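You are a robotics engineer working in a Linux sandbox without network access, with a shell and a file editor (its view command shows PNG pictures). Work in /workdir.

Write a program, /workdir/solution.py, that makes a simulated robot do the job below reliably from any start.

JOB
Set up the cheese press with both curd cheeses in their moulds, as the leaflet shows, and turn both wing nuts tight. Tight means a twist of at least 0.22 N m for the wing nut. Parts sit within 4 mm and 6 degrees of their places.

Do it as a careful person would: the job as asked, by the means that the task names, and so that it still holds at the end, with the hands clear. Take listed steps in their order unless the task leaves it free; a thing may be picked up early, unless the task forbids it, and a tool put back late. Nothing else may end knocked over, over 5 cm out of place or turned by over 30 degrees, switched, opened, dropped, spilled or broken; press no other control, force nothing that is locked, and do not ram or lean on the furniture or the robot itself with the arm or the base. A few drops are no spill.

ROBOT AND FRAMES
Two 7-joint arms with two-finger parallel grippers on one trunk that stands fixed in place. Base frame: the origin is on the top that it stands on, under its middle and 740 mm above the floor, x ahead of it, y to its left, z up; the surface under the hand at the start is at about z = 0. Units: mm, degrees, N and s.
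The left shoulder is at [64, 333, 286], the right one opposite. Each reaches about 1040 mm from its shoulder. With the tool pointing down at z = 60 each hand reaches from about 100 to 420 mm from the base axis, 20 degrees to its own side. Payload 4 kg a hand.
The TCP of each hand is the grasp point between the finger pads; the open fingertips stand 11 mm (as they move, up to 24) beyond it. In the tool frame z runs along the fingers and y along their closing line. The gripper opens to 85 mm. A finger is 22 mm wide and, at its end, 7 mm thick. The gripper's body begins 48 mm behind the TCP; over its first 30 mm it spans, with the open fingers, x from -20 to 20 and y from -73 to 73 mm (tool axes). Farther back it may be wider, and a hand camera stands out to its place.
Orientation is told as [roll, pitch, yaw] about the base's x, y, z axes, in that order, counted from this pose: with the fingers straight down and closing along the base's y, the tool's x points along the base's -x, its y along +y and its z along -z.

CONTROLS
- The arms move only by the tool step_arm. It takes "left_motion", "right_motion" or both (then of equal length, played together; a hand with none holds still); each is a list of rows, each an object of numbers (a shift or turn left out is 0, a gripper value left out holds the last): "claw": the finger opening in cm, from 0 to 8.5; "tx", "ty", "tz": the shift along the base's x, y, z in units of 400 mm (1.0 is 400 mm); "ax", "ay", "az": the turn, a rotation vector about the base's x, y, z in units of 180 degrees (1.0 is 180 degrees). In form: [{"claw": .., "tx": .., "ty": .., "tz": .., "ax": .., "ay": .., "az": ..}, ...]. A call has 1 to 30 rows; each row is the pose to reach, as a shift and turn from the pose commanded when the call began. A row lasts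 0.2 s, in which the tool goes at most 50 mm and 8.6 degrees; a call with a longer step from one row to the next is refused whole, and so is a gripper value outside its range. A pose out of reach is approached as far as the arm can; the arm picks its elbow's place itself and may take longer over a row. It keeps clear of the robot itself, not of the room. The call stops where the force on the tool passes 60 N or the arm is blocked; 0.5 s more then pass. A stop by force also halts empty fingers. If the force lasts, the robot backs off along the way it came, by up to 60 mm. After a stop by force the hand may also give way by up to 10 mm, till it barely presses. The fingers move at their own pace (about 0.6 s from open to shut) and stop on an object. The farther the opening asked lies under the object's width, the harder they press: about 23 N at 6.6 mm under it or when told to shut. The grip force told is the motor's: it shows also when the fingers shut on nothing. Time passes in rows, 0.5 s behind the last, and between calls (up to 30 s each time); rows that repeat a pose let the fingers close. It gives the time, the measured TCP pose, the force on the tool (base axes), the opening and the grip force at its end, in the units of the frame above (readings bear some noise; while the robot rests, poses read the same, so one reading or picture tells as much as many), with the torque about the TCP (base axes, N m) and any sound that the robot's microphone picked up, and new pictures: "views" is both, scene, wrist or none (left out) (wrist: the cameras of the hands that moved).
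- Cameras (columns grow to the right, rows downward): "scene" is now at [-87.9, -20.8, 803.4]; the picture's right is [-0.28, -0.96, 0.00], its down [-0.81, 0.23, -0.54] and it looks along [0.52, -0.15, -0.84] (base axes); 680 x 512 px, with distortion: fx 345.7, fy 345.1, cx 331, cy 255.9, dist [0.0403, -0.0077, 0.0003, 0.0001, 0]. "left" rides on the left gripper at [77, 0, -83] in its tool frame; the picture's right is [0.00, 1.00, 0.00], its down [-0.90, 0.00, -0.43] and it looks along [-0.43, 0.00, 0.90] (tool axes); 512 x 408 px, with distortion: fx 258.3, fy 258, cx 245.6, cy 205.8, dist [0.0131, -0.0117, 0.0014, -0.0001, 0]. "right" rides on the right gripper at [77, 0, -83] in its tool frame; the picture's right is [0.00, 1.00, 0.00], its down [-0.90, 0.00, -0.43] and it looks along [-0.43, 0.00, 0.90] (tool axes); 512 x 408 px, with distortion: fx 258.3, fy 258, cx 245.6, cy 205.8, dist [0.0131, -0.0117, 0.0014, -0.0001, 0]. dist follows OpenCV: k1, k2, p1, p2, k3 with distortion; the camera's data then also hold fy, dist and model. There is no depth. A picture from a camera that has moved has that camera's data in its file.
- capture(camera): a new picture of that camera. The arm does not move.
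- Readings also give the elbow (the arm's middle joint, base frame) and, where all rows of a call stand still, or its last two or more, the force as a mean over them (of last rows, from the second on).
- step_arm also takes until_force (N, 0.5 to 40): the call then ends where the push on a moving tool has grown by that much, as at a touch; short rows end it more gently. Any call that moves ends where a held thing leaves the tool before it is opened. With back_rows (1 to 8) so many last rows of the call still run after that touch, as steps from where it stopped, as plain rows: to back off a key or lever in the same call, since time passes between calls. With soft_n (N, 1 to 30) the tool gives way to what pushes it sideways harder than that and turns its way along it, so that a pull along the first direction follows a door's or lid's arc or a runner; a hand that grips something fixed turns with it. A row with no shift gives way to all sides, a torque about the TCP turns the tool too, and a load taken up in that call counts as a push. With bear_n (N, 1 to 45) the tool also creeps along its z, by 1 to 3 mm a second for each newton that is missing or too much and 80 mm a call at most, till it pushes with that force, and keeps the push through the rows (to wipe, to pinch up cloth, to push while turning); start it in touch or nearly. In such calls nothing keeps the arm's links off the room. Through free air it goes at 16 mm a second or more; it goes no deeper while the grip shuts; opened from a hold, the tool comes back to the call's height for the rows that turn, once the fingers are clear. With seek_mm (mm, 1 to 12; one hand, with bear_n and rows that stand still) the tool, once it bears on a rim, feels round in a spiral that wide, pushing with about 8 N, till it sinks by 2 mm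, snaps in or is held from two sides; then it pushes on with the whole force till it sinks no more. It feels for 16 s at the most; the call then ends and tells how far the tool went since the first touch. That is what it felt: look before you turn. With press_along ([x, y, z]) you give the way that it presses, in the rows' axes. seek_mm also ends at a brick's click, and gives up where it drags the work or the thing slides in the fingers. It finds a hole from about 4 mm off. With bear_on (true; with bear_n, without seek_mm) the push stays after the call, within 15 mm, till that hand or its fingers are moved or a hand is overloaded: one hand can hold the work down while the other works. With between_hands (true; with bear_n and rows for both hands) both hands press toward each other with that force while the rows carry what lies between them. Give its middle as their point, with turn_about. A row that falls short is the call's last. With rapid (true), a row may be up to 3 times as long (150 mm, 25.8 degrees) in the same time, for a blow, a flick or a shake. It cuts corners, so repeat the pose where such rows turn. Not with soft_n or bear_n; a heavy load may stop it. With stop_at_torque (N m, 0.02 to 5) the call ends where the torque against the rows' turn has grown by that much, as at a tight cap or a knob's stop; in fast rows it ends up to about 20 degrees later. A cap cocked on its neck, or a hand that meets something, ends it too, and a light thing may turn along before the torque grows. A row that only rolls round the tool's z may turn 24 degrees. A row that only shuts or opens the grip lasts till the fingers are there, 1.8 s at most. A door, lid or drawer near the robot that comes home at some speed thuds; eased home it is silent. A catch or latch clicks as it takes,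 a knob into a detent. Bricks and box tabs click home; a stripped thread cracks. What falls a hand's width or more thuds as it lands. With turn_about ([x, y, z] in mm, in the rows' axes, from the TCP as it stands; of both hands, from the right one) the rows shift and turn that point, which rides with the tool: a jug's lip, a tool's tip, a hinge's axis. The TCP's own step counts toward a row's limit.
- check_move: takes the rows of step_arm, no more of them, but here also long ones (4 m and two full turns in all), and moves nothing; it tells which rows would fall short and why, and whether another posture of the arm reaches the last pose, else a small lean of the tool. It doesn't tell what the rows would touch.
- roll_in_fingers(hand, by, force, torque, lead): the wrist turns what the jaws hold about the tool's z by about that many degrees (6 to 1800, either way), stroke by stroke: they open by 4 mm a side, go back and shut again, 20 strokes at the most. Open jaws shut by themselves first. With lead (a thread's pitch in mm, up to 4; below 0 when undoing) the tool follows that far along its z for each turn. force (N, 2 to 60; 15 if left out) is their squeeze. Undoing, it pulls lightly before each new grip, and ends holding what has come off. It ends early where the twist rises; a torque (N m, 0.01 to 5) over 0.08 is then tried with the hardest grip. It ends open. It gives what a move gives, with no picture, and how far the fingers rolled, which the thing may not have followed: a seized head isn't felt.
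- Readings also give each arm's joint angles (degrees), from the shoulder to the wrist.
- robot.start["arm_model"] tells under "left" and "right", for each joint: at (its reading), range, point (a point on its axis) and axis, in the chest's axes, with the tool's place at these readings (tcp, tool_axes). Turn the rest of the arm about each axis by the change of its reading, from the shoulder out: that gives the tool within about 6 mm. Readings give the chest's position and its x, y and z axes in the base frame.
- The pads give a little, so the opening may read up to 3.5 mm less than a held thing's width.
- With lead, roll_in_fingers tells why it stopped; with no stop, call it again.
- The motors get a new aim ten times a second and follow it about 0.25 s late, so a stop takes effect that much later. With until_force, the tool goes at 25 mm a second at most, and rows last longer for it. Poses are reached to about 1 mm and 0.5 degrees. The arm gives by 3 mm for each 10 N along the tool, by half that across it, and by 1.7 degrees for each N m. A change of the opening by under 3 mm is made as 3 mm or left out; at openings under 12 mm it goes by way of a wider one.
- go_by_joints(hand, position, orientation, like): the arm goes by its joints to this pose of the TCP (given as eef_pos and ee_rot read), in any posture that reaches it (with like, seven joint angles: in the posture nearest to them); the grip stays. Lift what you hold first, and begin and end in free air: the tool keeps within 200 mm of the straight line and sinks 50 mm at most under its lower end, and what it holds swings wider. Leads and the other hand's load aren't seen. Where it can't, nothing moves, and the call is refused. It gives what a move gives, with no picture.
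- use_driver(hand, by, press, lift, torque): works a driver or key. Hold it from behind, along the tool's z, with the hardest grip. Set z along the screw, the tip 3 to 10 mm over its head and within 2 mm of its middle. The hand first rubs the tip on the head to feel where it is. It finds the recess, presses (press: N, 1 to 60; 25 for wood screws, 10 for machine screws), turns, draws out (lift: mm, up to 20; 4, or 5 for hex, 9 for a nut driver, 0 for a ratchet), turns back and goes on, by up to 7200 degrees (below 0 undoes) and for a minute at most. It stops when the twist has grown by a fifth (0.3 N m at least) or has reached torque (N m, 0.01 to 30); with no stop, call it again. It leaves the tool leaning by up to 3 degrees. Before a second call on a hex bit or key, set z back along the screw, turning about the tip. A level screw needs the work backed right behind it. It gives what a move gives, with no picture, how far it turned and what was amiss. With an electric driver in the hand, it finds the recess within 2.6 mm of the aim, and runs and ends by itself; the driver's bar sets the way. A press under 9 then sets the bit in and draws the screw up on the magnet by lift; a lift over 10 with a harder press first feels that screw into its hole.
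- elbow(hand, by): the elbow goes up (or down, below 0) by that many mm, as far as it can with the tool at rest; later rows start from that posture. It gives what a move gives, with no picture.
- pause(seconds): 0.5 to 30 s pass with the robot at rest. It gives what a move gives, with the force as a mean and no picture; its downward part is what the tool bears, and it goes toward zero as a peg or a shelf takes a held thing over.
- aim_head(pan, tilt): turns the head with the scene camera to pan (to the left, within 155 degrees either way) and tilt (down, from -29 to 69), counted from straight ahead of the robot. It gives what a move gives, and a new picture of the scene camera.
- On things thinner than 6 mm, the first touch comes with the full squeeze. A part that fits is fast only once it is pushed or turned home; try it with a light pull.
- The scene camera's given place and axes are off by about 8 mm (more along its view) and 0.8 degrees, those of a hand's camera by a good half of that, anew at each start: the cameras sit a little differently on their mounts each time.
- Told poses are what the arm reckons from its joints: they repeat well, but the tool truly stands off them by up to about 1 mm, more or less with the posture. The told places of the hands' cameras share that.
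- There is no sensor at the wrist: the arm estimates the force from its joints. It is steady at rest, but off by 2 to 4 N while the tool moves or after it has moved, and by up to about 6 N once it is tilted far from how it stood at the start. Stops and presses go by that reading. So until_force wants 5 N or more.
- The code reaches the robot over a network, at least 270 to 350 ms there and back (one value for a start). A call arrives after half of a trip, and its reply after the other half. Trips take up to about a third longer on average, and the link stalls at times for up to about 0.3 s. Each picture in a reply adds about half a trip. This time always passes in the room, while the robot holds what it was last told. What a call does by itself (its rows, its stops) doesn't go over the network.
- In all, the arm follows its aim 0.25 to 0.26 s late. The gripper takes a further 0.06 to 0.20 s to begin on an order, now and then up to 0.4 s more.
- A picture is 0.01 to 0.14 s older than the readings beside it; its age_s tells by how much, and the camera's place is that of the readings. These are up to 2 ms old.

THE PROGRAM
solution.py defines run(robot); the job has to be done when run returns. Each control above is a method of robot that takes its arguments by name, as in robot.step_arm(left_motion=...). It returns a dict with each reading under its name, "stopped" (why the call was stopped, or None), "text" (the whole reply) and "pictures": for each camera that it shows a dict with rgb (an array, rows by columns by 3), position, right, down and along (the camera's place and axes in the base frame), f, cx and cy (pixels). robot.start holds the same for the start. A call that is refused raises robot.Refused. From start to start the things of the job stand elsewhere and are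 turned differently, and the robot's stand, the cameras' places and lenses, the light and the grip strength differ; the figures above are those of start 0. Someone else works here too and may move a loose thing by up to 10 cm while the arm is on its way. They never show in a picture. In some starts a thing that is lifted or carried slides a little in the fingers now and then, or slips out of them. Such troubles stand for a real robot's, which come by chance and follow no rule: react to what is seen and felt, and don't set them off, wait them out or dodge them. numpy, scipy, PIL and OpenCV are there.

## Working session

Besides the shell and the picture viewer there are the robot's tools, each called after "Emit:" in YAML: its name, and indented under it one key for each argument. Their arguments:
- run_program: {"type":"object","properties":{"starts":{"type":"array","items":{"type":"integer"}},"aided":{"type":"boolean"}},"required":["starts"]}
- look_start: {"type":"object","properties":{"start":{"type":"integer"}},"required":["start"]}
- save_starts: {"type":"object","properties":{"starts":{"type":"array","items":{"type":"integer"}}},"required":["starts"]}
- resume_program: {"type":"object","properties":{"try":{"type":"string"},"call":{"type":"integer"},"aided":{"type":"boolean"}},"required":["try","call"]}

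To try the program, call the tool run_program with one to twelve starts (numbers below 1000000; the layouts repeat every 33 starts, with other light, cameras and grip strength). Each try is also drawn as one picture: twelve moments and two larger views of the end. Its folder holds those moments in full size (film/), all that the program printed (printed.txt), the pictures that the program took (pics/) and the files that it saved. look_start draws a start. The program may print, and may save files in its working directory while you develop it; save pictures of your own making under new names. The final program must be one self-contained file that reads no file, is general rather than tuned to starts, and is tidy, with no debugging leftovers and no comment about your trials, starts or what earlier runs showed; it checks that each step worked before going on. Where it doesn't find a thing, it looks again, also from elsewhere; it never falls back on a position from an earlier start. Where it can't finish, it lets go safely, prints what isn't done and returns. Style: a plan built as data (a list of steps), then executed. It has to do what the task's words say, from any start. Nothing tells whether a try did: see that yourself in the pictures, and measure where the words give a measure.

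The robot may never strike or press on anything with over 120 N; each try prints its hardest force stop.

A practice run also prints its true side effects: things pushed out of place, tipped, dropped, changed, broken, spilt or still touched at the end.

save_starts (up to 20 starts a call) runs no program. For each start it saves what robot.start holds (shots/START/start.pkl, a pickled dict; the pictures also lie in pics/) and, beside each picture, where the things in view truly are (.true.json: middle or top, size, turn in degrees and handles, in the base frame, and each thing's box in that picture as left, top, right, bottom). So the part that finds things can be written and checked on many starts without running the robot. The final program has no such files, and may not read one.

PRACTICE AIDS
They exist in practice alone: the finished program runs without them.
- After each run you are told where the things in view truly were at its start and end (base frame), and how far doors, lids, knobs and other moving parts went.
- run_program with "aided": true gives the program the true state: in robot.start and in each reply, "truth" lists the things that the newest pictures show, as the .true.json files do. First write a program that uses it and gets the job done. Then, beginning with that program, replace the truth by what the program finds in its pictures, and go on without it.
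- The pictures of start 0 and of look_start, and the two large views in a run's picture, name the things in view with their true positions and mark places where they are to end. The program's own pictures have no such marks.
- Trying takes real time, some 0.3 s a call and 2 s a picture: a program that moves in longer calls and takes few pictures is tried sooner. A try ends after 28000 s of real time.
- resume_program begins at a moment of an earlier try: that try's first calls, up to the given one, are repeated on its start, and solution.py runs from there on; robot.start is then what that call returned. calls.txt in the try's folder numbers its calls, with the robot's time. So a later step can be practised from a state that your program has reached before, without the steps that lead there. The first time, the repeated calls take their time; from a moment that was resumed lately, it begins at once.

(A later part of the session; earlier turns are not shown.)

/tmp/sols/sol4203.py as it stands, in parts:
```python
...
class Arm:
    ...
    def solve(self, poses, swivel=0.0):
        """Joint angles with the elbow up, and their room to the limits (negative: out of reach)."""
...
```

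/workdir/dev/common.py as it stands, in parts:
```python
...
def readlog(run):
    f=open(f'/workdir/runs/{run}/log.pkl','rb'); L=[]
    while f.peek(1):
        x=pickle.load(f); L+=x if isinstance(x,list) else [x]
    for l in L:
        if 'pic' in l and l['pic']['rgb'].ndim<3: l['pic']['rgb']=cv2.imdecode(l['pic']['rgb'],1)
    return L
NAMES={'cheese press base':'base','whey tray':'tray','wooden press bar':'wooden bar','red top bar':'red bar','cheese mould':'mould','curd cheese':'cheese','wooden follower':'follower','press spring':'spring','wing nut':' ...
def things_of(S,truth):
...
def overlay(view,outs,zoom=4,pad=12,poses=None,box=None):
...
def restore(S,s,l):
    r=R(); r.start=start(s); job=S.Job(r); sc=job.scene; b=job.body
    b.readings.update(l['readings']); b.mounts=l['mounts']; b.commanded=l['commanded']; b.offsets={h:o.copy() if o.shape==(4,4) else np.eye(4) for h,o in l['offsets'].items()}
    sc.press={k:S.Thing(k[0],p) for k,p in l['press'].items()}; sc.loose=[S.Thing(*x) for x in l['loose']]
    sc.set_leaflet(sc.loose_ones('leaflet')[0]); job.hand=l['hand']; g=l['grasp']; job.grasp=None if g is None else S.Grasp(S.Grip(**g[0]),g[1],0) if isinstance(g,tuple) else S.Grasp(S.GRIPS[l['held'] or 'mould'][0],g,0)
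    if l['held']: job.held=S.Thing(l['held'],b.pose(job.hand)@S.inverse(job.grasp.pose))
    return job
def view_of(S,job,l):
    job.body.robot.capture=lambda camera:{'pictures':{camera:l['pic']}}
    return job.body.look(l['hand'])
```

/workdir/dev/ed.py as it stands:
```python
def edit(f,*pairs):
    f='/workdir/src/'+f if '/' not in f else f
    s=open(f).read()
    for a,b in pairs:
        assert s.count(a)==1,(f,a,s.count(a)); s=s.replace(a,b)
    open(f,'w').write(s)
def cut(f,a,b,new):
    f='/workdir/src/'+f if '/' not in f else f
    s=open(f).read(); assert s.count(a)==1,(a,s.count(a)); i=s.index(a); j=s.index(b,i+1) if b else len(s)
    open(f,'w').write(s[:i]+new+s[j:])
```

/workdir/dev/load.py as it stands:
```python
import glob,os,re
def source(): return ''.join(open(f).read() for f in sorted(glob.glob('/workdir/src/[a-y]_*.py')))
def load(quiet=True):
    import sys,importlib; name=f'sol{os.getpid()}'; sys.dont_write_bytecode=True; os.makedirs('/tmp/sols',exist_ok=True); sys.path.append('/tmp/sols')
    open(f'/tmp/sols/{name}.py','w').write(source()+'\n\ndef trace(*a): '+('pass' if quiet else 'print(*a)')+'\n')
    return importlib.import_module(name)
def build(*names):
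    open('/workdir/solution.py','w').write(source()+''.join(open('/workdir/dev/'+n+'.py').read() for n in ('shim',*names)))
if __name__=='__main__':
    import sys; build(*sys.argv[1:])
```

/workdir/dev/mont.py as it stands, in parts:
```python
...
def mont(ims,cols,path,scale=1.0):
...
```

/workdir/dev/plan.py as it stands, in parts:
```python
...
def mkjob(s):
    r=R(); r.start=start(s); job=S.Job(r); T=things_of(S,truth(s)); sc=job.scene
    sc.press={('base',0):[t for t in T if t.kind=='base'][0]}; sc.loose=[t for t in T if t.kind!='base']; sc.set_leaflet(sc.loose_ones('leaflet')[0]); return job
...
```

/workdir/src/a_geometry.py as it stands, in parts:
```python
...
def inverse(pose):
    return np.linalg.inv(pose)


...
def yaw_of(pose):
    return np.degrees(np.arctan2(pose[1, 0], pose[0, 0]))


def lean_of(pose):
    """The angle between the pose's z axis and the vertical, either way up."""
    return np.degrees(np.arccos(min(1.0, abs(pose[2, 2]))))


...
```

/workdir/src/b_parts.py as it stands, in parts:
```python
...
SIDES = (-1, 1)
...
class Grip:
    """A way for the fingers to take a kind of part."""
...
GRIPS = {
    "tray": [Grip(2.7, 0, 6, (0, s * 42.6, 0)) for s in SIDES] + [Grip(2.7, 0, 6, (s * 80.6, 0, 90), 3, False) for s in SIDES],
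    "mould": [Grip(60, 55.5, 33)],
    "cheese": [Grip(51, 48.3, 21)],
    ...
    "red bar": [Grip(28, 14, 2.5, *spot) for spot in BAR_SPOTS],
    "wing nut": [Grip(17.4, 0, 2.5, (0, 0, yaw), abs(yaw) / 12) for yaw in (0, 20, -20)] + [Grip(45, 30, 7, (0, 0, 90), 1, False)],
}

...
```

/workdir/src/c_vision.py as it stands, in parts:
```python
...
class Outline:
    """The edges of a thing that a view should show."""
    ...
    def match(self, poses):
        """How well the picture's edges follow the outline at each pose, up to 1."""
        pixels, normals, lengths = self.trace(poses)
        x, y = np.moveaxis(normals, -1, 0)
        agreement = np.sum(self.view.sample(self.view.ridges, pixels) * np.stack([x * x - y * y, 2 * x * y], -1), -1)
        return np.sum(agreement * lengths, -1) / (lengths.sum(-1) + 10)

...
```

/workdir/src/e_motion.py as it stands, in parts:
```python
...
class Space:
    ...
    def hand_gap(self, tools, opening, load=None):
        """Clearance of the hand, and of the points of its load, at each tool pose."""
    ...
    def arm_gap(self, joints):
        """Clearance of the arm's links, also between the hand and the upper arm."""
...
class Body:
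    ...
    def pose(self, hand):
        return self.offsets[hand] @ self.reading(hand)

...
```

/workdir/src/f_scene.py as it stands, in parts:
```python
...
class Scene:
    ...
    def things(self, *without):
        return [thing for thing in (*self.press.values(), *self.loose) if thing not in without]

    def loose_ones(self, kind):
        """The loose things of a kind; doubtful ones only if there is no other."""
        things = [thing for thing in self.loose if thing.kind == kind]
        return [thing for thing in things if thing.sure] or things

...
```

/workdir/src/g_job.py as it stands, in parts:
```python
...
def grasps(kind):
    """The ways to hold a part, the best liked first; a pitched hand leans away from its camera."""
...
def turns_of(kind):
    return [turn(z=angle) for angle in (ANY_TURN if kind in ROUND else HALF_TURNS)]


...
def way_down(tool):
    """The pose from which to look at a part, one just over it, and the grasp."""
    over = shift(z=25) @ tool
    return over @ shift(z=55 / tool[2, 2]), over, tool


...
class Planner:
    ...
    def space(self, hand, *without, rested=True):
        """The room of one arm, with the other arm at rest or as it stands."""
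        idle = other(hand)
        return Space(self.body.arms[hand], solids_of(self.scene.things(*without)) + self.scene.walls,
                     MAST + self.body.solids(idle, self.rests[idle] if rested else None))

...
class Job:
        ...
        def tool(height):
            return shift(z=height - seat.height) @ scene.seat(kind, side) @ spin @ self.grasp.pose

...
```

```bash
cd /workdir/dev; cat > c8.py <<'E'
import sys; from plan import *
s,kind=23,'wing nut'
job=mkjob(s); sc=job.scene; P=job.planner
order=list(S.LEAFLET_ORDER); sc.loose=[t for t in sc.loose if t.kind not in order[:order.index(kind)]]
t=sc.loose_ones(kind)[1]; h='left'; sp=P.space(h,t); arm=job.body.arms[h]
for g in S.grasps(kind):
    for spin in S.turns_of(kind):
        way=np.array(S.way_down(t.pose@spin@g.pose)); out=[]
        for sw in (0,25,-25,50,-50):
            j,room=arm.solve(way,sw); out.append((round(room.min()),round(sp.arm_gap(j).min())))
        print(g.grip.spot,round(S.lean_of(g.pose)),round(S.yaw_of(spin)),sp.hand_gap(way,round(g.grip.width+18)),out)
E
python3 c8.py | cut -c1-150
```

```text
(0, 0, 0) 0 0 [ 3.82 -6.32 -4.41] [(-18, 40), (-17, 40), (-19, 40), (-16, 40), (-19, 40)]
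(0, 0, 0) 0 180 [ 3.82 -6.32 -4.41] [(-18, 40), (-17, 40), (-18, 40), (-16, 40), (-18, 40)]
(0, 0, 0) 15 0 [ 5.16 -4.1   8.54] [(-1, 40), (-1, 40), (-1, 40), (-1, 40), (-1, 40)]
(0, 0, 0) 15 180 [ 6.83 -7.12 -7.78] [(37, 40), (37, 40), (36, 40), (38, 40), (35, 40)]
(0, 0, 90) 0 0 [ 0.42 -7.63 -7.55] [(-18, 40), (-17, 40), (-19, 40), (-17, 40), (-19, 40)]
(0, 0, 90) 0 180 [15.55 -1.37 -3.72] [(-18, 40), (-17, 40), (-19, 40), (-17, 40), (-19, 40)]
(0, 0, 20) 0 0 [2.54 0.4  5.55] [(-18, 40), (-17, 40), (-19, 40), (-16, 40), (-19, 40)]
(0, 0, 20) 0 180 [2.54 0.4  5.55] [(-18, 40), (-17, 40), (-18, 40), (-16, 40), (-18, 40)]
(0, 0, -20) 0 0 [ 2.45 -5.33 -6.37] [(-18, 40), (-17, 40), (-19, 40), (-16, 40), (-19, 40)]
(0, 0, -20) 0 180 [ 2.45 -5.33 -6.37] [(-18, 40), (-17, 40), (-18, 40), (-16, 40), (-18, 40)]
(0, 0, 0) 30 0 [-14.79  13.5   13.5 ] [(-1, 40), (-1, 40), (-1, 40), (-1, 40), (-1, 40)]
(0, 0, 0) 30 180 [18.47 -7.56 -6.11] [(60, 40), (59, 40), (60, 40), (59, 40), (58, 40)]
(0, 0, 90) 15 0 [29.73 -5.73 -6.89] [(-18, 40), (-17, 40), (-19, 40), (-16, 40), (-19, 40)]
(0, 0, 90) 15 180 [-7.76 -7.84 -7.14] [(-1, 23), (-1, 23), (-1, 22), (-1, 20), (-1, 23)]
(0, 0, 20) 15 0 [18.88 14.77 21.15] [(-1, 40), (-1, 40), (-1, 40), (-1, 40), (-1, 40)]
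(0, 0, 20) 15 180 [ 0.52 -7.56 -7.77] [(33, 40), (34, 40), (33, 40), (35, 40), (32, 40)]
(0, 0, -20) 15 0 [-5.69 -7.82 -7.17] [(-1, 40), (-1, 40), (-1, 40), (-1, 40), (-1, 40)]
(0, 0, -20) 15 180 [17.41 -4.85 -5.33] [(36, 40), (37, 40), (35, 40), (38, 40), (35, 40)]
(0, 0, 0) 45 0 [-74.55 -25.55 -25.55] [(-1, 40), (-1, 40), (-1, 40), (-1, 40), (-1, 40)]
(0, 0, 0) 45 180 [31.78 -7.77 -6.51] [(39, 34), (38, 34), (39, 34), (38, 34), (40, 34)]
(0, 0, 90) 30 0 [40.   24.5  23.13] [(-3, 40), (-2, 40), (-3, 40), (-1, 40), (-4, 40)]
(0, 0, 90) 30 180 [-7.98 -7.89 -7.79] [(-1, 3), (-1, 2), (-1, 15), (-1, 8), (-1, 19)]
(0, 0, 20) 30 0 [13.54 32.71 27.01] [(-1, 40), (-1, 40), (-1, 40), (-1, 40), (-1, 40)]
(0, 0, 20) 30 180 [ 4.98 -6.87 -7.14] [(55, 40), (56, 40), (54, 40), (56, 40), (54, 40)]
(0, 0, -20) 30 0 [-27.79   1.93   3.72] [(-1, 40), (-1, 40), (-1, 40), (-1, 40), (-1, 40)]
(0, 0, -20) 30 180 [28.58 -1.92 -7.01] [(60, 40), (60, 40), (59, 40), (60, 40), (58, 40)]
(0, 0, 90) 45 0 [40.   28.73 28.22] [(-1, 40), (-1, 40), (-1, 40), (-1, 40), (-1, 40)]
(0, 0, 90) 45 180 [-7.88 -7.85 -7.96] [(-1, -15), (-1, -17), (-1, -8), (-1, -16), (-1, 1)]
(0, 0, 20) 45 0 [-33.75   3.76   3.76] [(-1, 40), (-1, 40), (-1, 40), (-1, 40), (-1, 40)]
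(0, 0, 20) 45 180 [16.51 -7.78 -7.81] [(49, 40), (48, 40), (49, 40), (47, 40), (50, 40)]
(0, 0, -20) 45 0 [-93.54 -38.95 -38.95] [(-1, 20), (-1, 19), (-1, 24), (-1, 18), (-1, 28)]
(0, 0, -20) 45 180 [40.    0.14 -4.75] [(40, 40), (40, 40), (41, 40), (39, 40), (41, 40)]
```

```bash
cd /workdir/dev; python3 - <<'E'
from ed import *
edit('b_parts.py',('''abs(yaw) / 12) for yaw in (0, 20, -20)] + [Grip(45, 30, 7, (0, 0, 90), 1, False)],''','''abs(yaw) / 12) for yaw in (0, 20, -20)]
    + [Grip(45, 30, 7, (0, 0, 90 + yaw), 1 + abs(yaw) / 12, False) for yaw in (0, 15, -15)],'''),
("""(0, s * 42.6, 0)) for s in SIDES] + [Grip""","""(0, s * 42.6, 0)) for s in SIDES]
    + [Grip"""))
E
python3 plan.py 23 & python3 c4.py /tmp/a.pkl 013_start2 2>&1 | tail -3; wait; python3 load.py
```

```text
    for _,kind,p,score,match,share in cand:
        ^^^^^^^^^^^^^^^^^^^^^^^^^^
ValueError: not enough values to unpack (expected 6, got 5)
23 tra:l0/3 mou:l0/1 mou:l0/1 che:l0/3 che:l15/4 fol:l0/2 fol:l15/4 woo:l0/3 spr:l30/4 spr:l45/8 red:l0/1 win:r0/2 win:RELAYl30*/9 T:l2.0,r1.4 T:l2.0,r1.5 16s
```

Emit:
run_program:
  starts: [0,2,23,11,5,25]
  aided: true

```text
start 0: the program ran to its end; ended at 1135 s after 459 calls; force stops 0; side effects: none; picture: runs/014_start0/film.png
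truly, at the start (base frame, mm): cheese press base middle [284.0, -242.0, 80.0], turned -159.0 degrees; whey tray middle [393.0, 11.0, 9.0], turned -1.0 degrees; wooden press bar middle [517.0, -442.0, 8.0], turned -89.0 degrees; red top bar middle [462.0, -734.0, 6.0], turned -177.0 degrees; cheese mould middle [549.0, -158.0, 24.0], turned 113.0 degrees; curd cheese middle [634.0, -581.0, 17.0], turned -65.0 degrees; wooden follower middle [496.0, 290.0, 14.0], turned -142.0 degrees; press spring middle [436.0, -648.0, 12.0], turned -138.0 degrees; cheese mould middle [388.0, 193.0, 24.0], turned 145.0 degrees; curd cheese middle [297.0, -584.0, 23.0], turned -82.0 degrees; wooden follower middle [681.0, 139.0, 14.0], turned -91.0 degrees; press spring middle [577.0, -489.0, 12.0], turned -123.0 degrees; wing nut middle [568.0, 83.0, 9.0], turned -77.0 degrees; wing nut middle [710.0, 41.0, 9.0], turned 55.0 degrees; curd board middle [289.0, -476.0, 5.0], turned -67.0 degrees; cheese press leaflet middle [746.0, -255.0, 133.0], turned -89.0 degrees
truly, at the end (base frame, mm): cheese press base middle [285.0, -242.0, 80.0], turned -159.0 degrees; whey tray middle [285.0, -243.0, 33.0], turned 21.0 degrees; wooden press bar middle [286.0, -242.0, 102.0], turned -160.0 degrees; red top bar middle [286.0, -243.0, 140.0], turned -159.0 degrees; cheese mould middle [249.0, -256.0, 52.0], turned 75.0 degrees; curd cheese middle [250.0, -256.0, 49.0], turned 62.0 degrees; wooden follower middle [324.0, -229.0, 80.0], turned -150.0 degrees; press spring middle [191.0, -277.0, 121.0], turned -13.0 degrees; cheese mould middle [323.0, -229.0, 52.0], turned 166.0 degrees; wooden follower middle [250.0, -256.0, 80.0], turned 153.0 degrees; press spring middle [379.0,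 -206.0, 122.0], turned -109.0 degrees; wing nut middle [381.0, -206.0, 155.0], turned -40.0 degrees; wing nut middle [190.0, -278.0, 154.0], turned 156.0 degrees; curd board middle [289.0, -476.0, 5.0], turned -67.0 degrees
The press is set up and both wing nuts are tight.

start 2: the program ran to its end; ended at 1122 s after 405 calls; force stops 0; side effects: none; picture: runs/014_start2/film.png
truly, at the start (base frame, mm): cheese press base middle [313.0, 163.0, 80.0], turned 172.0 degrees; whey tray middle [636.0, 292.0, 9.0], turned -91.0 degrees; wooden press bar middle [200.0, -200.0, 8.0], turned 43.0 degrees; red top bar middle [246.0, -298.0, 6.0], turned 22.0 degrees; cheese mould middle [466.0, 0.0, 24.0], turned -33.0 degrees; curd cheese middle [409.0, -130.0, 17.0], turned 103.0 degrees; wooden follower middle [870.0, 306.0, 14.0], turned -116.0 degrees; press spring middle [4.0, -237.0, 12.0], turned 57.0 degrees; cheese mould middle [475.0, 348.0, 24.0], turned 52.0 degrees; curd cheese middle [176.0, 34.0, 17.0], turned 50.0 degrees; wooden follower middle [832.0, 412.0, 14.0], turned 31.0 degrees; press spring middle [-26.0, -141.0, 12.0], turned 7.0 degrees; wing nut middle [756.0, 224.0, 9.0], turned -22.0 degrees; wing nut middle [717.0, 167.0, 9.0], turned 49.0 degrees; cheese press leaflet middle [632.0, -142.0, 133.0], turned -133.0 degrees; curd board middle [202.0, -81.0, 5.0], turned -135.0 degrees
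truly, at the end (base frame, mm): cheese press base middle [313.0, 164.0, 80.0], turned 172.0 degrees; whey tray middle [314.0, 163.0, 33.0], turned 172.0 degrees; wooden press bar middle [314.0, 164.0, 102.0], turned -9.0 degrees; red top bar middle [314.0, 165.0, 140.0], turned -8.0 degrees; cheese mould middle [275.0, 168.0, 52.0], turned -41.0 degrees; wooden follower middle [355.0, 159.0, 80.0], turned -19.0 degrees; cheese mould middle [355.0, 158.0, 52.0], turned -17.0 degrees; wooden follower middle [275.0, 169.0, 80.0], turned -142.0 degrees; wing nut middle [414.0, 150.0, 154.0], turned -37.0 degrees; wing nut middle [213.0, 179.0, 156.0], turned 42.0 degrees
The press is set up and both wing nuts are tight.

start 23: the program ran to its end; ended at 576 s after 221 calls; force stops 0; side effects: none; picture: runs/014_start23/film.png
truly, at the start (base frame, mm): cheese press base middle [404.0, 49.0, 80.0], turned -135.0 degrees; whey tray middle [388.0, 308.0, 9.0], turned -67.0 degrees; wooden press bar middle [205.0, -198.0, 8.0], turned -136.0 degrees; red top bar middle [264.0, -231.0, 6.0], turned -132.0 degrees; cheese mould middle [699.0, 384.0, 24.0], turned -117.0 degrees; curd cheese middle [177.0, -7.0, 27.0], turned -17.0 degrees; wooden follower middle [532.0, 413.0, 14.0], turned -155.0 degrees; press spring middle [200.0, -436.0, 12.0], turned 51.0 degrees; cheese mould middle [569.0, 173.0, 24.0], turned -73.0 degrees; curd cheese middle [293.0, -332.0, 17.0], turned -46.0 degrees; wooden follower middle [807.0, 139.0, 14.0], turned -125.0 degrees; press spring middle [30.0, -255.0, 12.0], turned -51.0 degrees; wing nut middle [245.0, 88.0, 9.0], turned 157.0 degrees; wing nut middle [730.0, 36.0, 9.0], turned -16.0 degrees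; cheese press leaflet middle [573.0, -177.0, 133.0], turned -133.0 degrees; curd board middle [153.0, -85.0, 5.0], turned -106.0 degrees
truly, at the end (base frame, mm): cheese press base middle [404.0, 49.0, 80.0], turned -135.0 degrees; whey tray middle [403.0, 48.0, 33.0], turned -134.0 degrees; wooden press bar middle [205.0, -198.0, 8.0], turned -136.0 degrees; red top bar middle [264.0, -231.0, 6.0], turned -132.0 degrees; cheese mould middle [376.0, 20.0, 52.0], turned 154.0 degrees; curd cheese middle [177.0, -7.0, 27.0], turned -17.0 degrees; wooden follower middle [532.0, 413.0, 14.0], turned -155.0 degrees; press spring middle [200.0, -436.0, 12.0], turned 51.0 degrees; cheese mould middle [430.0, 77.0, 52.0], turned -59.0 degrees; curd cheese middle [428.0, 76.0, 49.0], turned 9.0 degrees; wooden follower middle [807.0, 139.0, 14.0], turned -125.0 degrees; press spring middle [30.0, -255.0, 12.0], turned -51.0 degrees; wing nut middle [245.0, 88.0, 9.0], turned 157.0 degrees; wing nut middle [730.0, 36.0, 9.0], turned -16.0 degrees
set the first cheese in its place: the cheese is not where it was
set the second cheese in its place: the cheese is not where it was
set the second cheese in its place: the cheese is not where it was
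set the second cheese in its place: the cheese is not where it was
set the second cheese in its place: the cheese is not where it was
set the second cheese in its place: the cheese is not where it was
set the second cheese in its place: the cheese is not where it was
set the second cheese in its place: the cheese is not where it was
set the second cheese in its place: the cheese is not where it was
set the second cheese in its place: the cheese is not where it was
set the second cheese in its place: the cheese is not where it was
Not done: set the second cheese in its place; set the first follower in its place; set the second follower in its place; set the wooden bar in its place; set the first spring in its place; set the second spring in its place; set the red bar in its place; set the first wing nut in its place; set the second wing nut in its place; turn the first wing nut down to the bar; turn the second wing nut tight; turn the first wing nut tight; try the second wing nut again

start 11: the program ran to its end; ended at 596 s after 226 calls; force stops 0; side effects: gal press bar is still touched; picture: runs/014_start11/film.png
truly, at the start (base frame, mm): cheese press base middle [293.0, 99.0, 80.0], turned -133.0 degrees; whey tray middle [459.0, 290.0, 9.0], turned -137.0 degrees; wooden press bar middle [-76.0, 75.0, 8.0], turned 31.0 degrees; red top bar middle [190.0, -277.0, 6.0], turned 121.0 degrees; cheese mould middle [209.0, 347.0, 24.0], turned -43.0 degrees; curd cheese middle [-36.0, -157.0, 17.0], turned 50.0 degrees; wooden follower middle [467.0, 428.0, 14.0], turned -127.0 degrees; press spring middle [101.0, 90.0, 12.0], turned 133.0 degrees; cheese mould middle [576.0, 257.0, 24.0], turned 178.0 degrees; curd cheese middle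 [93.0, -126.0, 27.0], turned 56.0 degrees; wooden follower middle [746.0, 199.0, 14.0], turned -48.0 degrees; press spring middle [-74.0, -220.0, 12.0], turned -42.0 degrees; wing nut middle [473.0, 179.0, 9.0], turned 176.0 degrees; wing nut middle [592.0, 389.0, 9.0], turned -60.0 degrees; cheese press leaflet middle [579.0, -34.0, 133.0], turned -135.0 degrees; curd board middle [105.0, -60.0, 5.0], turned -134.0 degrees
truly, at the end (base frame, mm): cheese press base middle [293.0, 99.0, 80.0], turned -133.0 degrees; whey tray middle [293.0, 98.0, 33.0], turned -133.0 degrees; wooden press bar middle [-28.0, 103.0, 211.0], turned 31.0 degrees; red top bar middle [190.0, -277.0, 6.0], turned 121.0 degrees; cheese mould middle [265.0, 69.0, 52.0], turned 4.0 degrees; wooden follower middle [264.0, 69.0, 80.0], turned 115.0 degrees; press spring middle [101.0, 90.0, 12.0], turned 133.0 degrees; cheese mould middle [320.0, 127.0, 52.0], turned 165.0 degrees; wooden follower middle [319.0, 127.0, 80.0], turned -77.0 degrees; press spring middle [-74.0, -220.0, 12.0], turned -42.0 degrees; wing nut middle [473.0, 179.0, 9.0], turned 176.0 degrees; wing nut middle [592.0, 389.0, 9.0], turned -60.0 degrees; curd board middle [105.0, -60.0, 5.0], turned -134.0 degrees
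set the first follower in its place: the follower is not where it was
set the wooden bar in its place: the right arm has no clear way
set the wooden bar in its place: the right arm has no clear way
set the wooden bar in its place: the right arm has no clear way
set the wooden bar in its place: the right arm has no clear way
set the wooden bar in its place: the right arm has no clear way
set the wooden bar in its place: the right arm has no clear way
set the wooden bar in its place: the right arm has no clear way
set the wooden bar in its place: the right arm has no clear way
set the wooden bar in its place: the right arm has no clear way
set the wooden bar in its place: the right arm has no clear way
stand clear: the right arm has no clear way
stand clear: the right arm has no clear way
stand clear: the right arm has no clear way
stand clear: the right arm has no clear way
stand clear: the right arm has no clear way
stand clear: the right arm has no clear way
stand clear: the right arm has no clear way
stand clear: the right arm has no clear way
stand clear: the right arm has no clear way
stand clear: the right arm has no clear way
Not done: set the wooden bar in its place; set the first spring in its place; set the second spring in its place; set the red bar in its place; set the first wing nut in its place; set the second wing nut in its place; turn the first wing nut down to the bar; turn the second wing nut tight; turn the first wing nut tight; try the second wing nut again

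start 5: the program ran to its end; ended at 1138 s after 426 calls; force stops 0; side effects: none; picture: runs/014_start5/film.png
truly, at the start (base frame, mm): cheese press base middle [333.0, 143.0, 80.0], turned -143.0 degrees; whey tray middle [491.0, 298.0, 9.0], turned -42.0 degrees; wooden press bar middle [207.0, -201.0, 8.0], turned -136.0 degrees; red top bar middle [412.0, -131.0, 6.0], turned -123.0 degrees; cheese mould middle [651.0, 194.0, 24.0], turned -78.0 degrees; curd cheese middle [276.0, -291.0, 17.0], turned -91.0 degrees; wooden follower middle [709.0, 380.0, 14.0], turned 3.0 degrees; press spring middle [401.0, -9.0, 12.0], turned -139.0 degrees; cheese mould middle [559.0, 107.0, 24.0], turned 108.0 degrees; curd cheese middle [46.0, -119.0, 17.0], turned -167.0 degrees; wooden follower middle [535.0, 438.0, 14.0], turned -107.0 degrees; press spring middle [95.0, 35.0, 12.0], turned -165.0 degrees; wing nut middle [459.0, 89.0, 9.0], turned 94.0 degrees; wing nut middle [830.0, 306.0, 9.0], turned -86.0 degrees; cheese press leaflet middle [614.0, -148.0, 133.0], turned -135.0 degrees; curd board middle [202.0, -81.0, 5.0], turned -135.0 degrees
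truly, at the end (base frame, mm): cheese press base middle [334.0, 143.0, 80.0], turned -143.0 degrees; whey tray middle [334.0, 142.0, 33.0], turned -143.0 degrees; wooden press bar middle [335.0, 143.0, 102.0], turned -143.0 degrees; red top bar middle [333.0, 142.0, 140.0], turned -143.0 degrees; cheese mould middle [302.0, 118.0, 52.0], turned -147.0 degrees; wooden follower middle [302.0, 117.0, 80.0], turned -95.0 degrees; press spring middle [415.0, 204.0, 123.0], turned -132.0 degrees; cheese mould middle [367.0, 165.0, 52.0], turned 69.0 degrees; wooden follower middle [368.0, 164.0, 80.0], turned -102.0 degrees; press spring middle [254.0, 82.0, 121.0], turned 148.0 degrees; wing nut middle [415.0, 204.0, 156.0], turned -41.0 degrees; wing nut middle [252.0, 82.0, 154.0], turned -13.0 degrees
set the red bar in its place: the press is not where it was
set the red bar in its place: the press is not where it was
set the red bar in its place: the press is not where it was
The press is set up and both wing nuts are tight.

start 25: the program ran to its end; ended at 509 s after 204 calls; force stops 0; side effects: none; picture: runs/014_start25/film.png
truly, at the start (base frame, mm): cheese press base middle [385.0, -150.0, 80.0], turned -90.0 degrees; whey tray middle [127.0, -62.0, 9.0], turned -77.0 degrees; wooden press bar middle [444.0, -579.0, 8.0], turned -85.0 degrees; red top bar middle [199.0, -511.0, 6.0], turned -86.0 degrees; cheese mould middle [469.0, 273.0, 24.0], turned 172.0 degrees; curd cheese middle [361.0, -677.0, 17.0], turned -36.0 degrees; wooden follower middle [313.0, 318.0, 14.0], turned -63.0 degrees; press spring middle [276.0, -626.0, 12.0], turned 72.0 degrees; cheese mould middle [624.0, 83.0, 24.0], turned -100.0 degrees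; curd cheese middle [339.0, -333.0, 27.0], turned -167.0 degrees; wooden follower middle [477.0, 104.0, 14.0], turned -44.0 degrees; press spring middle [470.0, -381.0, 12.0], turned -156.0 degrees; wing nut middle [180.0, 187.0, 9.0], turned -62.0 degrees; wing nut middle [486.0, -20.0, 9.0], turned -101.0 degrees; curd board middle [301.0, -417.0, 5.0], turned -90.0 degrees; cheese press leaflet middle [638.0, -214.0, 133.0], turned -97.0 degrees
truly, at the end (base frame, mm): cheese press base middle [385.0, -150.0, 80.0], turned -90.0 degrees; whey tray middle [386.0, -150.0, 33.0], turned -90.0 degrees; wooden press bar middle [444.0, -579.0, 8.0], turned -85.0 degrees; red top bar middle [199.0, -511.0, 6.0], turned -86.0 degrees; cheese mould middle [386.0, -111.0, 52.0], turned 153.0 degrees; curd cheese middle [383.0, -192.0, 49.0], turned -33.0 degrees; wooden follower middle [313.0, 318.0, 14.0], turned -63.0 degrees; press spring middle [276.0, -626.0, 12.0], turned 72.0 degrees; cheese mould middle [384.0, -192.0, 52.0], turned -115.0 degrees; curd cheese middle [339.0, -333.0, 27.0], turned -167.0 degrees; wooden follower middle [477.0, 104.0, 14.0], turned -44.0 degrees; press spring middle [470.0, -381.0, 12.0], turned -156.0 degrees; wing nut middle [180.0, 187.0, 9.0], turned -62.0 degrees; wing nut middle [486.0, -20.0, 9.0], turned -101.0 degrees
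set the second cheese in its place: the cheese is not where it was
set the second cheese in its place: the cheese is not where it was
set the second cheese in its place: the cheese is not where it was
set the second cheese in its place: the cheese is not where it was
set the second cheese in its place: the cheese is not where it was
set the second cheese in its place: the cheese is not where it was
set the second cheese in its place: the cheese is not where it was
set the second cheese in its place: the cheese is not where it was
set the second cheese in its place: the cheese is not where it was
set the second cheese in its place: the cheese is not where it was
Not done: set the second cheese in its place; set the first follower in its place; set the second follower in its place; set the wooden bar in its place; set the first spring in its place; set the second spring in its place; set the red bar in its place; set the first wing nut in its place; set the second wing nut in its place; turn the first wing nut down to the bar; turn the second wing nut tight; turn the first wing nut tight; try the second wing nut again
```

```bash
cd /workdir/runs; for s in 23 25; do echo == $s; grep -v "^[0-9]* picture\|truly held" 014_start$s/trace.txt | cut -c1-150 | awk '/second cheese in its place call/{p=1} p' | head -28; grep "board" 014_start$s/trace.txt | head -8; done; echo == 11;  grep -v "^[0-9]* picture\|truly held\|candid" 014_start11/trace.txt | cut -c1-150 | awk '/wooden bar in its place call/{p=1} p' | head -16
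```

```text
== 23
372 STEP set the second cheese in its place call 133
372 explore left 82.91 139.70 ['board' 'cheese' 'follower']
375     candidate board [154.41 -82.79  -0.02] 0.51 1.00
375     candidate board [168.88 -33.64  -0.02] 0.32 1.00
375     candidate board [  98.37 -113.91   -0.02] 0.22 1.00
375     candidate board [ 184.97 -138.94   -0.01] 0.13 0.82
375     candidate board [ 136.15 -179.66    0.  ] 0.07 0.78
375     candidate cheese [176.76  -6.68   0.01] 0.74 1.00
375 FETCH cheese 1 left 3.65 [176.76  -6.68   0.01] 0.00 (0, 0, 0) False
382   sight cheese 0.40 [-3.26 -4.79 -0.01] 0.15
382   sight wing nut 0.74 [ 0.34 -0.19 -0.  ] 0.00
382   sight board 0.59 [ 0.11  0.9  -0.1 ] 0.00
382   sight cheese 0.40 [-2.51  3.78  0.03] 0.09
382     candidate board [154.83 -82.53  -0.12] 0.60 0.73
382     candidate board [170.11 -30.16  -0.07] 0.29 0.99
382     candidate board [ 144.55 -134.57    0.01] 0.18 0.83
386   sight cheese 0.26 [-0.6  -1.13 -0.  ] 0.17
386 TROUBLE set the second cheese in its place the cheese is not where it was
392 explore left 85.92 143.85 ['board' 'cheese' 'follower']
394     candidate board [154.23 -82.23   0.  ] 0.49 1.00
394     candidate board [168.54 -33.6    0.  ] 0.29 1.00
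394     candidate board [  97.76 -114.41   -0.01] 0.19 0.95
394     candidate board [ 130.09 -178.42   -0.  ] 0.15 0.80
394     candidate board [ 184.02 -138.82   -0.01] 0.12 0.82
394     candidate cheese [174.32  -8.87   0.04] 0.68 1.00
394 FETCH cheese 1 left 3.67 [174.32  -8.87   0.04] 0.00 (0, 0, 0) False
401   sight cheese 0.42 [ 2.74 -2.73 -0.03] 0.27
401   sight wing nut 0.70 [0.09 0.06 0.  ] 0.00
34     candidate board [153.01 -81.87   0.  ] 0.31 0.58
34     candidate board [171.31 -15.66  -0.01] 0.31 0.82
34     candidate board [202.88 -82.44  -0.01] 0.14 0.67
34     candidate board [208.67 -99.08  -0.  ] 0.24 0.78
34     candidate board [151.3   -4.55  -0.02] 0.15 0.95
34     candidate board [ 146.91 -141.76    0.01] 0.14 0.60
34     candidate board [202.3  -45.25   0.  ] 0.10 0.58
34     candidate board [ 70.79 -30.15  -0.  ] 0.08 0.72
== 25
328 STEP set the second cheese in its place call 121
328 FETCH cheese 1 right 4.41 [ 343.4  -340.06    0.06] 0.00 (0, 0, 0) False
336   sight cheese 0.50 [-2.7  10.73 -0.03] 1.25
336   sight cheese 0.50 [-0.02 -0.02  0.  ] 1.27
336   sight spring 0.52 [-0.48 -0.44  0.01] 0.00
336     candidate board [ 302.3  -418.35    0.01] 0.46 0.64
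336     candidate board [ 302.51 -471.54    0.02] 0.31 0.52
336     candidate board [ 297.89 -365.35   -0.  ] 0.23 0.78
338   sight cheese 0.26 [-0.19  2.48 -0.06] 0.43
338 TROUBLE set the second cheese in its place the cheese is not where it was
345 explore right 80.90 140.00 ['board' 'cheese']
347     candidate board [ 301.48 -418.47   -0.02] 0.47 0.77
347     candidate board [ 301.61 -366.68   -0.01] 0.26 0.95
347     candidate board [ 257.12 -394.21    0.  ] 0.18 0.96
347     candidate board [ 339.74 -477.68   -0.  ] 0.00 0.57
347     candidate cheese [ 335.82 -333.01    0.02] 0.68 1.00
347 FETCH cheese 1 right 4.57 [ 335.82 -333.01    0.02] 0.00 (0, 0, 0) False
354   sight cheese 0.42 [6.88 5.79 0.01] 0.40
354   sight spring 0.55 [ 0.03 -0.02 -0.01] 0.00
354   sight cheese 0.42 [ 0.02  0.02 -0.01] 0.37
354     candidate board [ 302.32 -418.13   -0.02] 0.53 0.58
354     candidate board [ 302.16 -365.1     0.  ] 0.29 0.76
354     candidate board [ 257.4  -429.05    0.  ] 0.28 0.67
358   sight cheese 0.28 [ 0.1   1.81 -0.02] 0.14
358 TROUBLE set the second cheese in its place the cheese is not where it was
364 explore right 81.13 139.78 ['board' 'cheese']
366     candidate board [ 301.32 -418.16   -0.01] 0.47 0.77
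366     candidate board [ 301.45 -366.67   -0.01] 0.26 0.95
32     candidate board [ 256.04 -371.54    0.  ] 0.29 0.52
32     candidate board [ 349.6  -396.62   -0.  ] 0.25 0.72
32     candidate board [ 336.01 -323.55    0.  ] 0.07 0.50
32     candidate board [ 300.81 -418.1     0.  ] 0.63 0.55
32     candidate board [ 302.16 -367.01   -0.01] 0.37 0.71
32     candidate board [ 264.86 -461.36   -0.  ] 0.09 0.66
32     candidate board [ 334.02 -453.67    0.  ] 0.08 0.63
32     candidate board [ 302.71 -416.08   -0.02] 0.64 0.79
== 11
507 STEP set the wooden bar in its place call 197
507 FETCH wooden bar 0 right 12.69 [-74.6   74.26  -0.01] 45.00 (55, 0, 0) True
530   sight wooden bar 0.91 [ 0.22  0.05 -0.02] 0.00
530   sight wooden bar 0.91 [-0.01 -0.   -0.03] 0.00
530   sight spring 0.51 [ 0.7  -0.52 -0.01] 0.00
533   sight wooden bar 0.90 [-0.03  0.29  0.11] 0.00
536   lower None -0.25 [ 3.7 -3.6  3.3]
538   closed 33.80 26.70
540   held wooden bar [0.81 0.76] [-0.09 -0.02  0.39  0.13  0.54 -0.06]
540 TROUBLE set the wooden bar in its place the right arm has no clear way
546 TROUBLE set the wooden bar in its place the right arm has no clear way
549 TROUBLE set the wooden bar in its place the right arm has no clear way
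553 TROUBLE set the wooden bar in its place the right arm has no clear way
556 TROUBLE set the wooden bar in its place the right arm has no clear way
560 TROUBLE set the wooden bar in its place the right arm has no clear way
563 TROUBLE set the wooden bar in its place the right arm has no clear way
```

```bash
cd /workdir/runs; grep -v "^[0-9]* picture\|truly held\|candid" 014_start5/trace.txt | cut -c1-150 | awk '/red bar in its place call/{p=1} p' | grep -v "turn None 180" | head -120
```

```text
571 STEP set the red bar in its place call 247
571 FETCH red bar 0 right 7.62 [ 411.14 -131.24   -0.23] 0.00 (-60, 0, 0) False
578   sight red bar 0.78 [ 4.18 -0.02  0.04] 0.00
578   sight red bar 0.78 [-0.   -0.01  0.03] 0.00
581   sight red bar 0.80 [0.24 0.28 0.14] 0.00
584   lower None -0.32 [ 0.4 -1.1 -0.7]
586   closed 28.00 40.30
588   held red bar [0.21 0.37] [ 1.06  2.18 -6.77  0.09 -7.51 -2.16]
592   held red bar [0.52 0.66] [ 0.07  1.17  6.33  0.07  6.89 -1.2 ]
592   press 0.33 0.35 [ 7.29 -7.82 -0.01  0.    0.    0.49]
596   held red bar [0.71 0.66] [-0.22 -0.02  0.04  0.05  0.37  0.02]
596   seek press 0
596   press 0.37 0.37 [ 7.92 -8.41 -0.03  0.    0.    0.46]
596 TROUBLE set the red bar in its place the press is not where it was
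599   held red bar [0.71 0.66] [ 0.2   0.03 -0.15 -0.02 -0.48 -0.04]
599   press 0.32 0.43 [-3.09 -6.95 -0.01 -0.    0.    1.41]
603   held red bar [0.71 0.66] [-0.27 -0.02  0.24  0.03  0.49  0.01]
603   seek press 0
603   press 0.38 0.47 [ 5.31 -7.38 -0.08 -0.   -0.    0.66]
603 TROUBLE set the red bar in its place the press is not where it was
608   held red bar [0.71 0.66] [ 0.28 -0.   -0.17 -0.   -0.44  0.02]
608   press 0.33 0.43 [-5.65 -4.31  0.01 -0.    0.    1.33]
611   held red bar [0.72 0.67] [-0.08 -0.02  0.24  0.02  0.65 -0.03]
611   seek press 0
611   press 0.43 0.47 [ 4.44 -8.05 -0.11 -0.    0.    0.6 ]
611 TROUBLE set the red bar in its place the press is not where it was
616   held red bar [0.72 0.67] [ 0.09  0.03 -0.03 -0.05 -0.55  0.04]
616   press 0.68 0.43 [-4.08 -3.54  0.06 -0.    0.   -0.11]
618   held red bar [0.73 0.68] [-0.31  0.    0.16  0.02  0.44  0.02]
623   lower stopped in row 12 (right hand): the force on the tool change 26.90 [ 1.5 -1.1 -3.9]
625   lower stopped in row 5 (right hand): the force on the tool changed 26.90 [ 2.9 -1.2 -3.3]
632   felt -0.40 [ 3.64  1.27 -0.4  -0.19  0.4   0.22] time: 631.6
left_eef_pos: [85.8, 605.2, 367.9]
left_ee_rot: [-0.2, -0.2, 127.1]
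left_ft_force: [-0.9, 0.0, 0.8]
left_mean force: [-0.94, 0.0, 0.79]
left_moment: [-0.05, -0.11, 0.1]
left_width: 84.8
left_grasp_force: 0.1
left_joint angles: [-76.2, -5.4, 7.8, 100.4, 0.7, 84.8, 136.7]
left_elbow: [45.1, 293.0, 705.0]
right_eef_pos: [381.6, 178.3, 159.8]
right_ee_rot: [-0.1, -0.3, -143.3]
right_ft_for
638   seated red bar 0.72 0.69 [-0.   -0.82 -0.46 -0.47  0.1   0.23]
640 STEP set the first wing nut in its place call 282
640 FETCH wing nut -1 right 2.29 [459.92  87.9    0.01] 0.00 (0, 0, 0) False
648   sight wing nut 0.73 [ 0.29  1.1  -0.01] 0.00
648   sight wing nut 0.73 [ 0.02  0.   -0.01] 0.00
650   sight wing nut 0.70 [-0.03 -0.59  0.  ] 0.00
653   lower None 0.41 [ 0.4 -0.5  0.3]
655   closed 17.90 40.00
658   held wing nut [0.59 0.54] [ 0.32 -0.03  0.1   0.21 -0.09  0.23]
662   held wing nut [0.55 0.53] [-0.1  -0.04  0.08  0.38 -0.07  0.23]
662   press 0.79 0.43 [ 4.64  1.51 -0.66  0.   -0.    0.35]
665   held wing nut [0.58 0.54] [ 0.01 -0.05 -0.01  0.25 -0.07  0.01]
670   lower stopped in row 17 (right hand): the force on the tool change 7.25 [ 0.  -1.3  0.1]
672   lower stopped in row 8 (right hand): the force on the tool changed 7.25 [ 0.2 -2.2  0.2]
679   felt -0.25 [ 0.3  -3.17 -0.25  0.3  -0.46 -0.22] time: 678.7
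left_eef_pos: [85.8, 605.2, 367.9]
left_ee_rot: [-0.2, -0.2, 127.1]
left_ft_force: [-0.8, 0.0, 1.0]
left_mean force: [-0.82, 0.03, 0.98]
left_moment: [-0.06, -0.11, 0.1]
left_width: 84.8
left_grasp_force: 0.1
left_joint angles: [-76.2, -5.4, 7.8, 100.4, 0.7, 84.8, 136.7]
left_elbow: [44.9, 293.0, 704.9]
right_eef_pos: [415.6, 203.7, 180.4]
right_ee_rot: [0.3, 0.3, 130.4]
right_ft_force
684   seated wing nut 0.54 0.66 [ 0.36 -0.8   0.24  0.05  0.07 -1.36]
686 STEP set the second wing nut in its place call 303
686 FETCH wing nut 1 left 7.18 [829.76 304.21   0.  ] 30.00 (0, 0, 20) False
701   sight wing nut 0.59 [ 0.93 -0.18 -0.  ] 0.00
701   sight wing nut 0.59 [-0.01  0.   -0.  ] 0.00
704   sight wing nut 0.67 [ 0.07  1.26 -0.01] 0.00
707   lower None 0.41 [1.3 2.6 2.1]
709   closed 16.30 39.90
711   held wing nut [0.69 0.64] [ 0.91 -0.03  0.51 -0.1  -0.09  0.57]
717   held wing nut [0.59 0.57] [-0.32 -0.06  0.19 -0.15  0.02  0.32]
717   press 0.84 0.23 [-3.37  0.32  0.14 -0.   -0.   -3.71]
720   held wing nut [0.59 0.53] [ 0.04  0.03 -0.07 -0.07 -0.03 -0.07]
725   lower stopped in row 18 (left hand): the force on the tool changed -1.25 [0.3 0.1 0.5]
730   seated wing nut 0.80 0.04 [-0.41  0.54 -0.2  -0.03  0.08 -1.05]
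732 STEP turn the first wing nut down to the bar call 323
744   press 0.82 0.56 [-1.1   1.68  0.18 -0.   -0.   -0.02]
744   nut -1 0.62 [-0.04  0.03 -0.67] 152.83 125.66
744 SCREW -1 left 1.90 [ 19.52  14.76   0.   105.6   -0.    59.63 -64.54]
867   press 0.86 0.31 [ 0.1   0.18  0.22  0.   -0.   -0.04]
867   nut -1 0.53 [-0.17  0.3  -6.82] 146.68 7.70
867 STEP turn the second wing nut tight call 350
878   press 0.89 0.32 [ 1.2  -1.44  0.09 -0.    0.    0.07]
878   nut 1 0.53 [-0.01  0.22  0.18] 153.68 4.46
878 SCREW 1 left 2.05 [ 52.03   6.54   0.   116.21  -0.    57.25 -52.05]
1052   turn stopped in row 7 (left hand): the torque grew by the amount  28.73 0.44 16.80 172.74 [-1.6  2.1  2. ] [62.1 16.4]
1054   turn None 31.73 0.80 17.60 172.84 [-2.9  2.4  1.6] [61.2 18.5]
1059   press 0.82 0.42 [ 0.11 -0.13 -0.14  0.    0.    0.11]
1059   nut 1 0.65 [-0.    0.05 -9.12] 144.38 168.37
1059 STEP turn the first wing nut tight call 389
1065   press 0.83 0.51 [-0.85  1.29  0.28  0.   -0.   -0.12]
1065   nut -1 0.58 [ 0.03 -0.02 -6.99] 146.51 6.91
1065 SCREW -1 left 1.59 [ 19.45  14.77   0.   105.59  -0.    59.63 -79.46]
1087   turn stopped in row 14 (left hand): the torque grew by the amount 98.16 -0.02 16.80 173.73 [-1.8  2.1  1.4] [-8.3 29.7]
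1089   turn stopped in row 1 (left hand): the torque grew by the amount  99.06 0.08 16.80 173.73 [-1.1  1.6  1.2] [-8.6 30.7]
1090   turn stopped in row 1 (left hand): the torque grew by the amount  100.42 0.04 16.80 173.73 [-1.6  1.2  0.2] [-8.9 31.8]
1091   turn stopped in row 1 (left hand): the torque grew by the amount  101.32 0.04 16.80 173.73 [-1.4  1.7 -0.1] [-9.1 32.7]
1093   turn stopped in row 1 (left hand): the torque grew by the amount  102.41 -0.05 16.80 173.73 [-1.3  1.6  0.3] [-9.4 33.6]
1094   turn stopped in row 1 (left hand): the torque grew by the amount  103.31 0.01 16.80 173.73 [-1.2  1.7  0.8] [-9.6 34.5]
1095   turn stopped in row 1 (left hand): the torque grew by the amount  104.13 -0.05 16.80 173.73 [-2.1  1.8  1.1] [-9.9 35.2]
1096   turn None 107.13 0.37 17.30 173.73 [-1.7  1.1  1.3] [-10.4  37.2]
1098   turn None 110.13 0.52 17.30 173.73 [-2.1  1.   1.5] [-11.1  39.9]
1099   turn None 113.13 0.57 17.60 173.73 [-1.5  1.   2. ] [-11.7  42.3]
1100   turn None 116.13 0.70 17.60 173.73 [-1.2  0.4  2.2] [-12.4  44.9]
1105   press 0.88 0.45 [ 0.25 -0.19 -0.02  0.    0.    0.05]
1105   nut -1 0.71 [ 0.06  0.06 -6.71] 146.79 137.91
1105 STEP try the second wing nut again call 411
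1112   press 0.87 0.34 [ 0.91 -1.35  0.07 -0.    0.    0.02]
1112   nut 1 0.60 [-0.01  0.05 -9.43] 144.07 168.30
1112 SCREW 1 left 1.79 [ 51.99   6.67   0.   116.06  -0.    57.27 -52.  ]
```

```bash
cd /workdir/dev; cat > c9.py <<'E'
import sys,time; from common import *; import load; S=load.load(); from mont import mont
np.set_printoptions(precision=2,suppress=True,linewidth=200)
run=sys.argv[1]; t0,t1=map(float,sys.argv[2:4]); s=int(run.split('start')[1]); L=readlog(run); ims=[]
for i,l in enumerate(L):
    if t0<=l['readings']['time']<=t1:
        job=restore(S,s,l); v=view_of(S,job,l); sc=job.scene; outs=[]
        if job.held:
            job.held.pose=v.tool@S.inverse(job.grasp.pose); outs.append(S.Outline(v,job.held)); v.screens+=job.held.solids
        outs+=[S.Outline(v,t,sc.things(t)) for t in sc.things()]; outs=[o for o in outs if len(o.points)]
        print(i,l['readings']['time'],[(o.thing.kind,round(float(o.match(o.thing.pose)),2),round(o.share,2)) for o in outs])
        ims.append(overlay(v,outs,zoom=1.5,box=(0,0,512,408)) if outs else l['pic']['rgb'])
mont(ims,2,'/workdir/v/c9.png')
E
python3 c9.py 014_start5 580 597; grep "calibrated\| press " ../runs/014_start5/trace.txt | head -24 | cut -c1-120
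```

```text
85 580.8 [('red bar', 0.78, np.float64(0.76)), ('board', 0.1, np.float64(0.07))]
86 587.8 [('red bar', 0.1, np.float64(0.61)), ('leaflet', 0.06, np.float64(0.02)), ('board', 0.28, np.float64(0.45))]
87 592.0 [('red bar', 0.47, np.float64(0.57)), ('base', 0.01, np.float64(0.35)), ('tray', -0.03, np.float64(0.1)), ('mould', -0.07, np.float64(0.09)), ('mould', -0.02, np.float64(0.08)), ('follower', 0.01, np.float64(0.1)), ('follower', 0.04, np.float64(0.04)), ('wooden bar', 0.07, np.float64(0.58)), ('spring', -0.2, np.float64(0.88)), ('spring', -0.07, np.float64(0.1)), ('leaflet', 0.01, np.float64(0.02)), ('wing nut', 0.16, np.float64(1.0)), ('board', 0.09, np.float64(0.07))]
88 595.5 [('red bar', 0.7, np.float64(0.61)), ('base', 0.05, np.float64(0.37)), ('tray', 0.13, np.float64(0.14)), ('mould', 0.33, np.float64(0.1)), ('mould', 0.24, np.float64(0.14)), ('follower', 0.38, np.float64(0.02)), ('follower', 0.2, np.float64(0.05)), ('wooden bar', 0.44, np.float64(0.26)), ('spring', -0.17, np.float64(0.75)), ('spring', 0.28, np.float64(0.31)), ('leaflet', -0.03, np.float64(0.3)), ('wing nut', 0.17, np.float64(0.96)), ('board', 0.14, np.float64(0.05))]
0 STEP find the press call 0
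37 calibrated left [ 0.91 -2.36 -3.77 -0.59 -0.04  0.21] [0.83 0.85 0.85 0.86]
91 calibrated right [-4.38 -4.03 16.11 -0.78  1.41 -3.02] [0.62 0.72 0.56 0.8 ]
184   press 0.84 0.50 [-0.6  -1.23  0.23 -0.   -0.   -3.65]
188   press 0.85 0.28 [ 0.04 -0.05  0.11  0.   -0.   -0.08]
220   press 0.88 0.67 [-0.31 -0.23  0.12 -0.    0.   -0.  ]
224   press 0.85 0.64 [ 0.15  0.41 -0.05 -0.    0.01 -0.05]
257   press 0.88 0.66 [-0.17 -0.17 -0.05 -0.    0.    0.  ]
260   press 0.86 0.63 [ 0.41 -0.31  0.2  -0.01  0.01 -0.01]
297   press 0.88 0.61 [-0.59  0.31 -0.17 -0.    0.    0.06]
300   press 0.87 0.64 [ 0.27  0.1   0.19 -0.   -0.   -0.01]
336   press 0.88 0.60 [-0.03 -0.37 -0.12 -0.   -0.   -0.06]
338   press 0.86 0.64 [-0.16  0.16  0.18 -0.    0.01  0.02]
376   press 0.86 0.83 [ 0.01  0.08 -0.37 -0.    0.   -0.03]
379   press 0.86 0.74 [ 0.01  0.23  0.11 -0.    0.    0.02]
413   press 0.84 0.77 [ 0.05 -0.53 -0.   -0.   -0.    0.  ]
416   press 0.87 0.70 [ 0.14  0.51  0.19 -0.   -0.   -0.01]
449   press 0.86 0.47 [ 0.18 -0.   -0.06 -0.    0.    0.06]
489   press 0.82 0.37 [-0.7   0.37 -0.12  0.    0.   -0.06]
545   press 0.48 0.42 [-0.49  8.19  0.14  0.    0.    2.86]
592   press 0.33 0.35 [ 7.29 -7.82 -0.01  0.    0.    0.49]
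596   seek press 0
596   press 0.37 0.37 [ 7.92 -8.41 -0.03  0.    0.    0.46]
596 TROUBLE set the red bar in its place the press is not where it was
```

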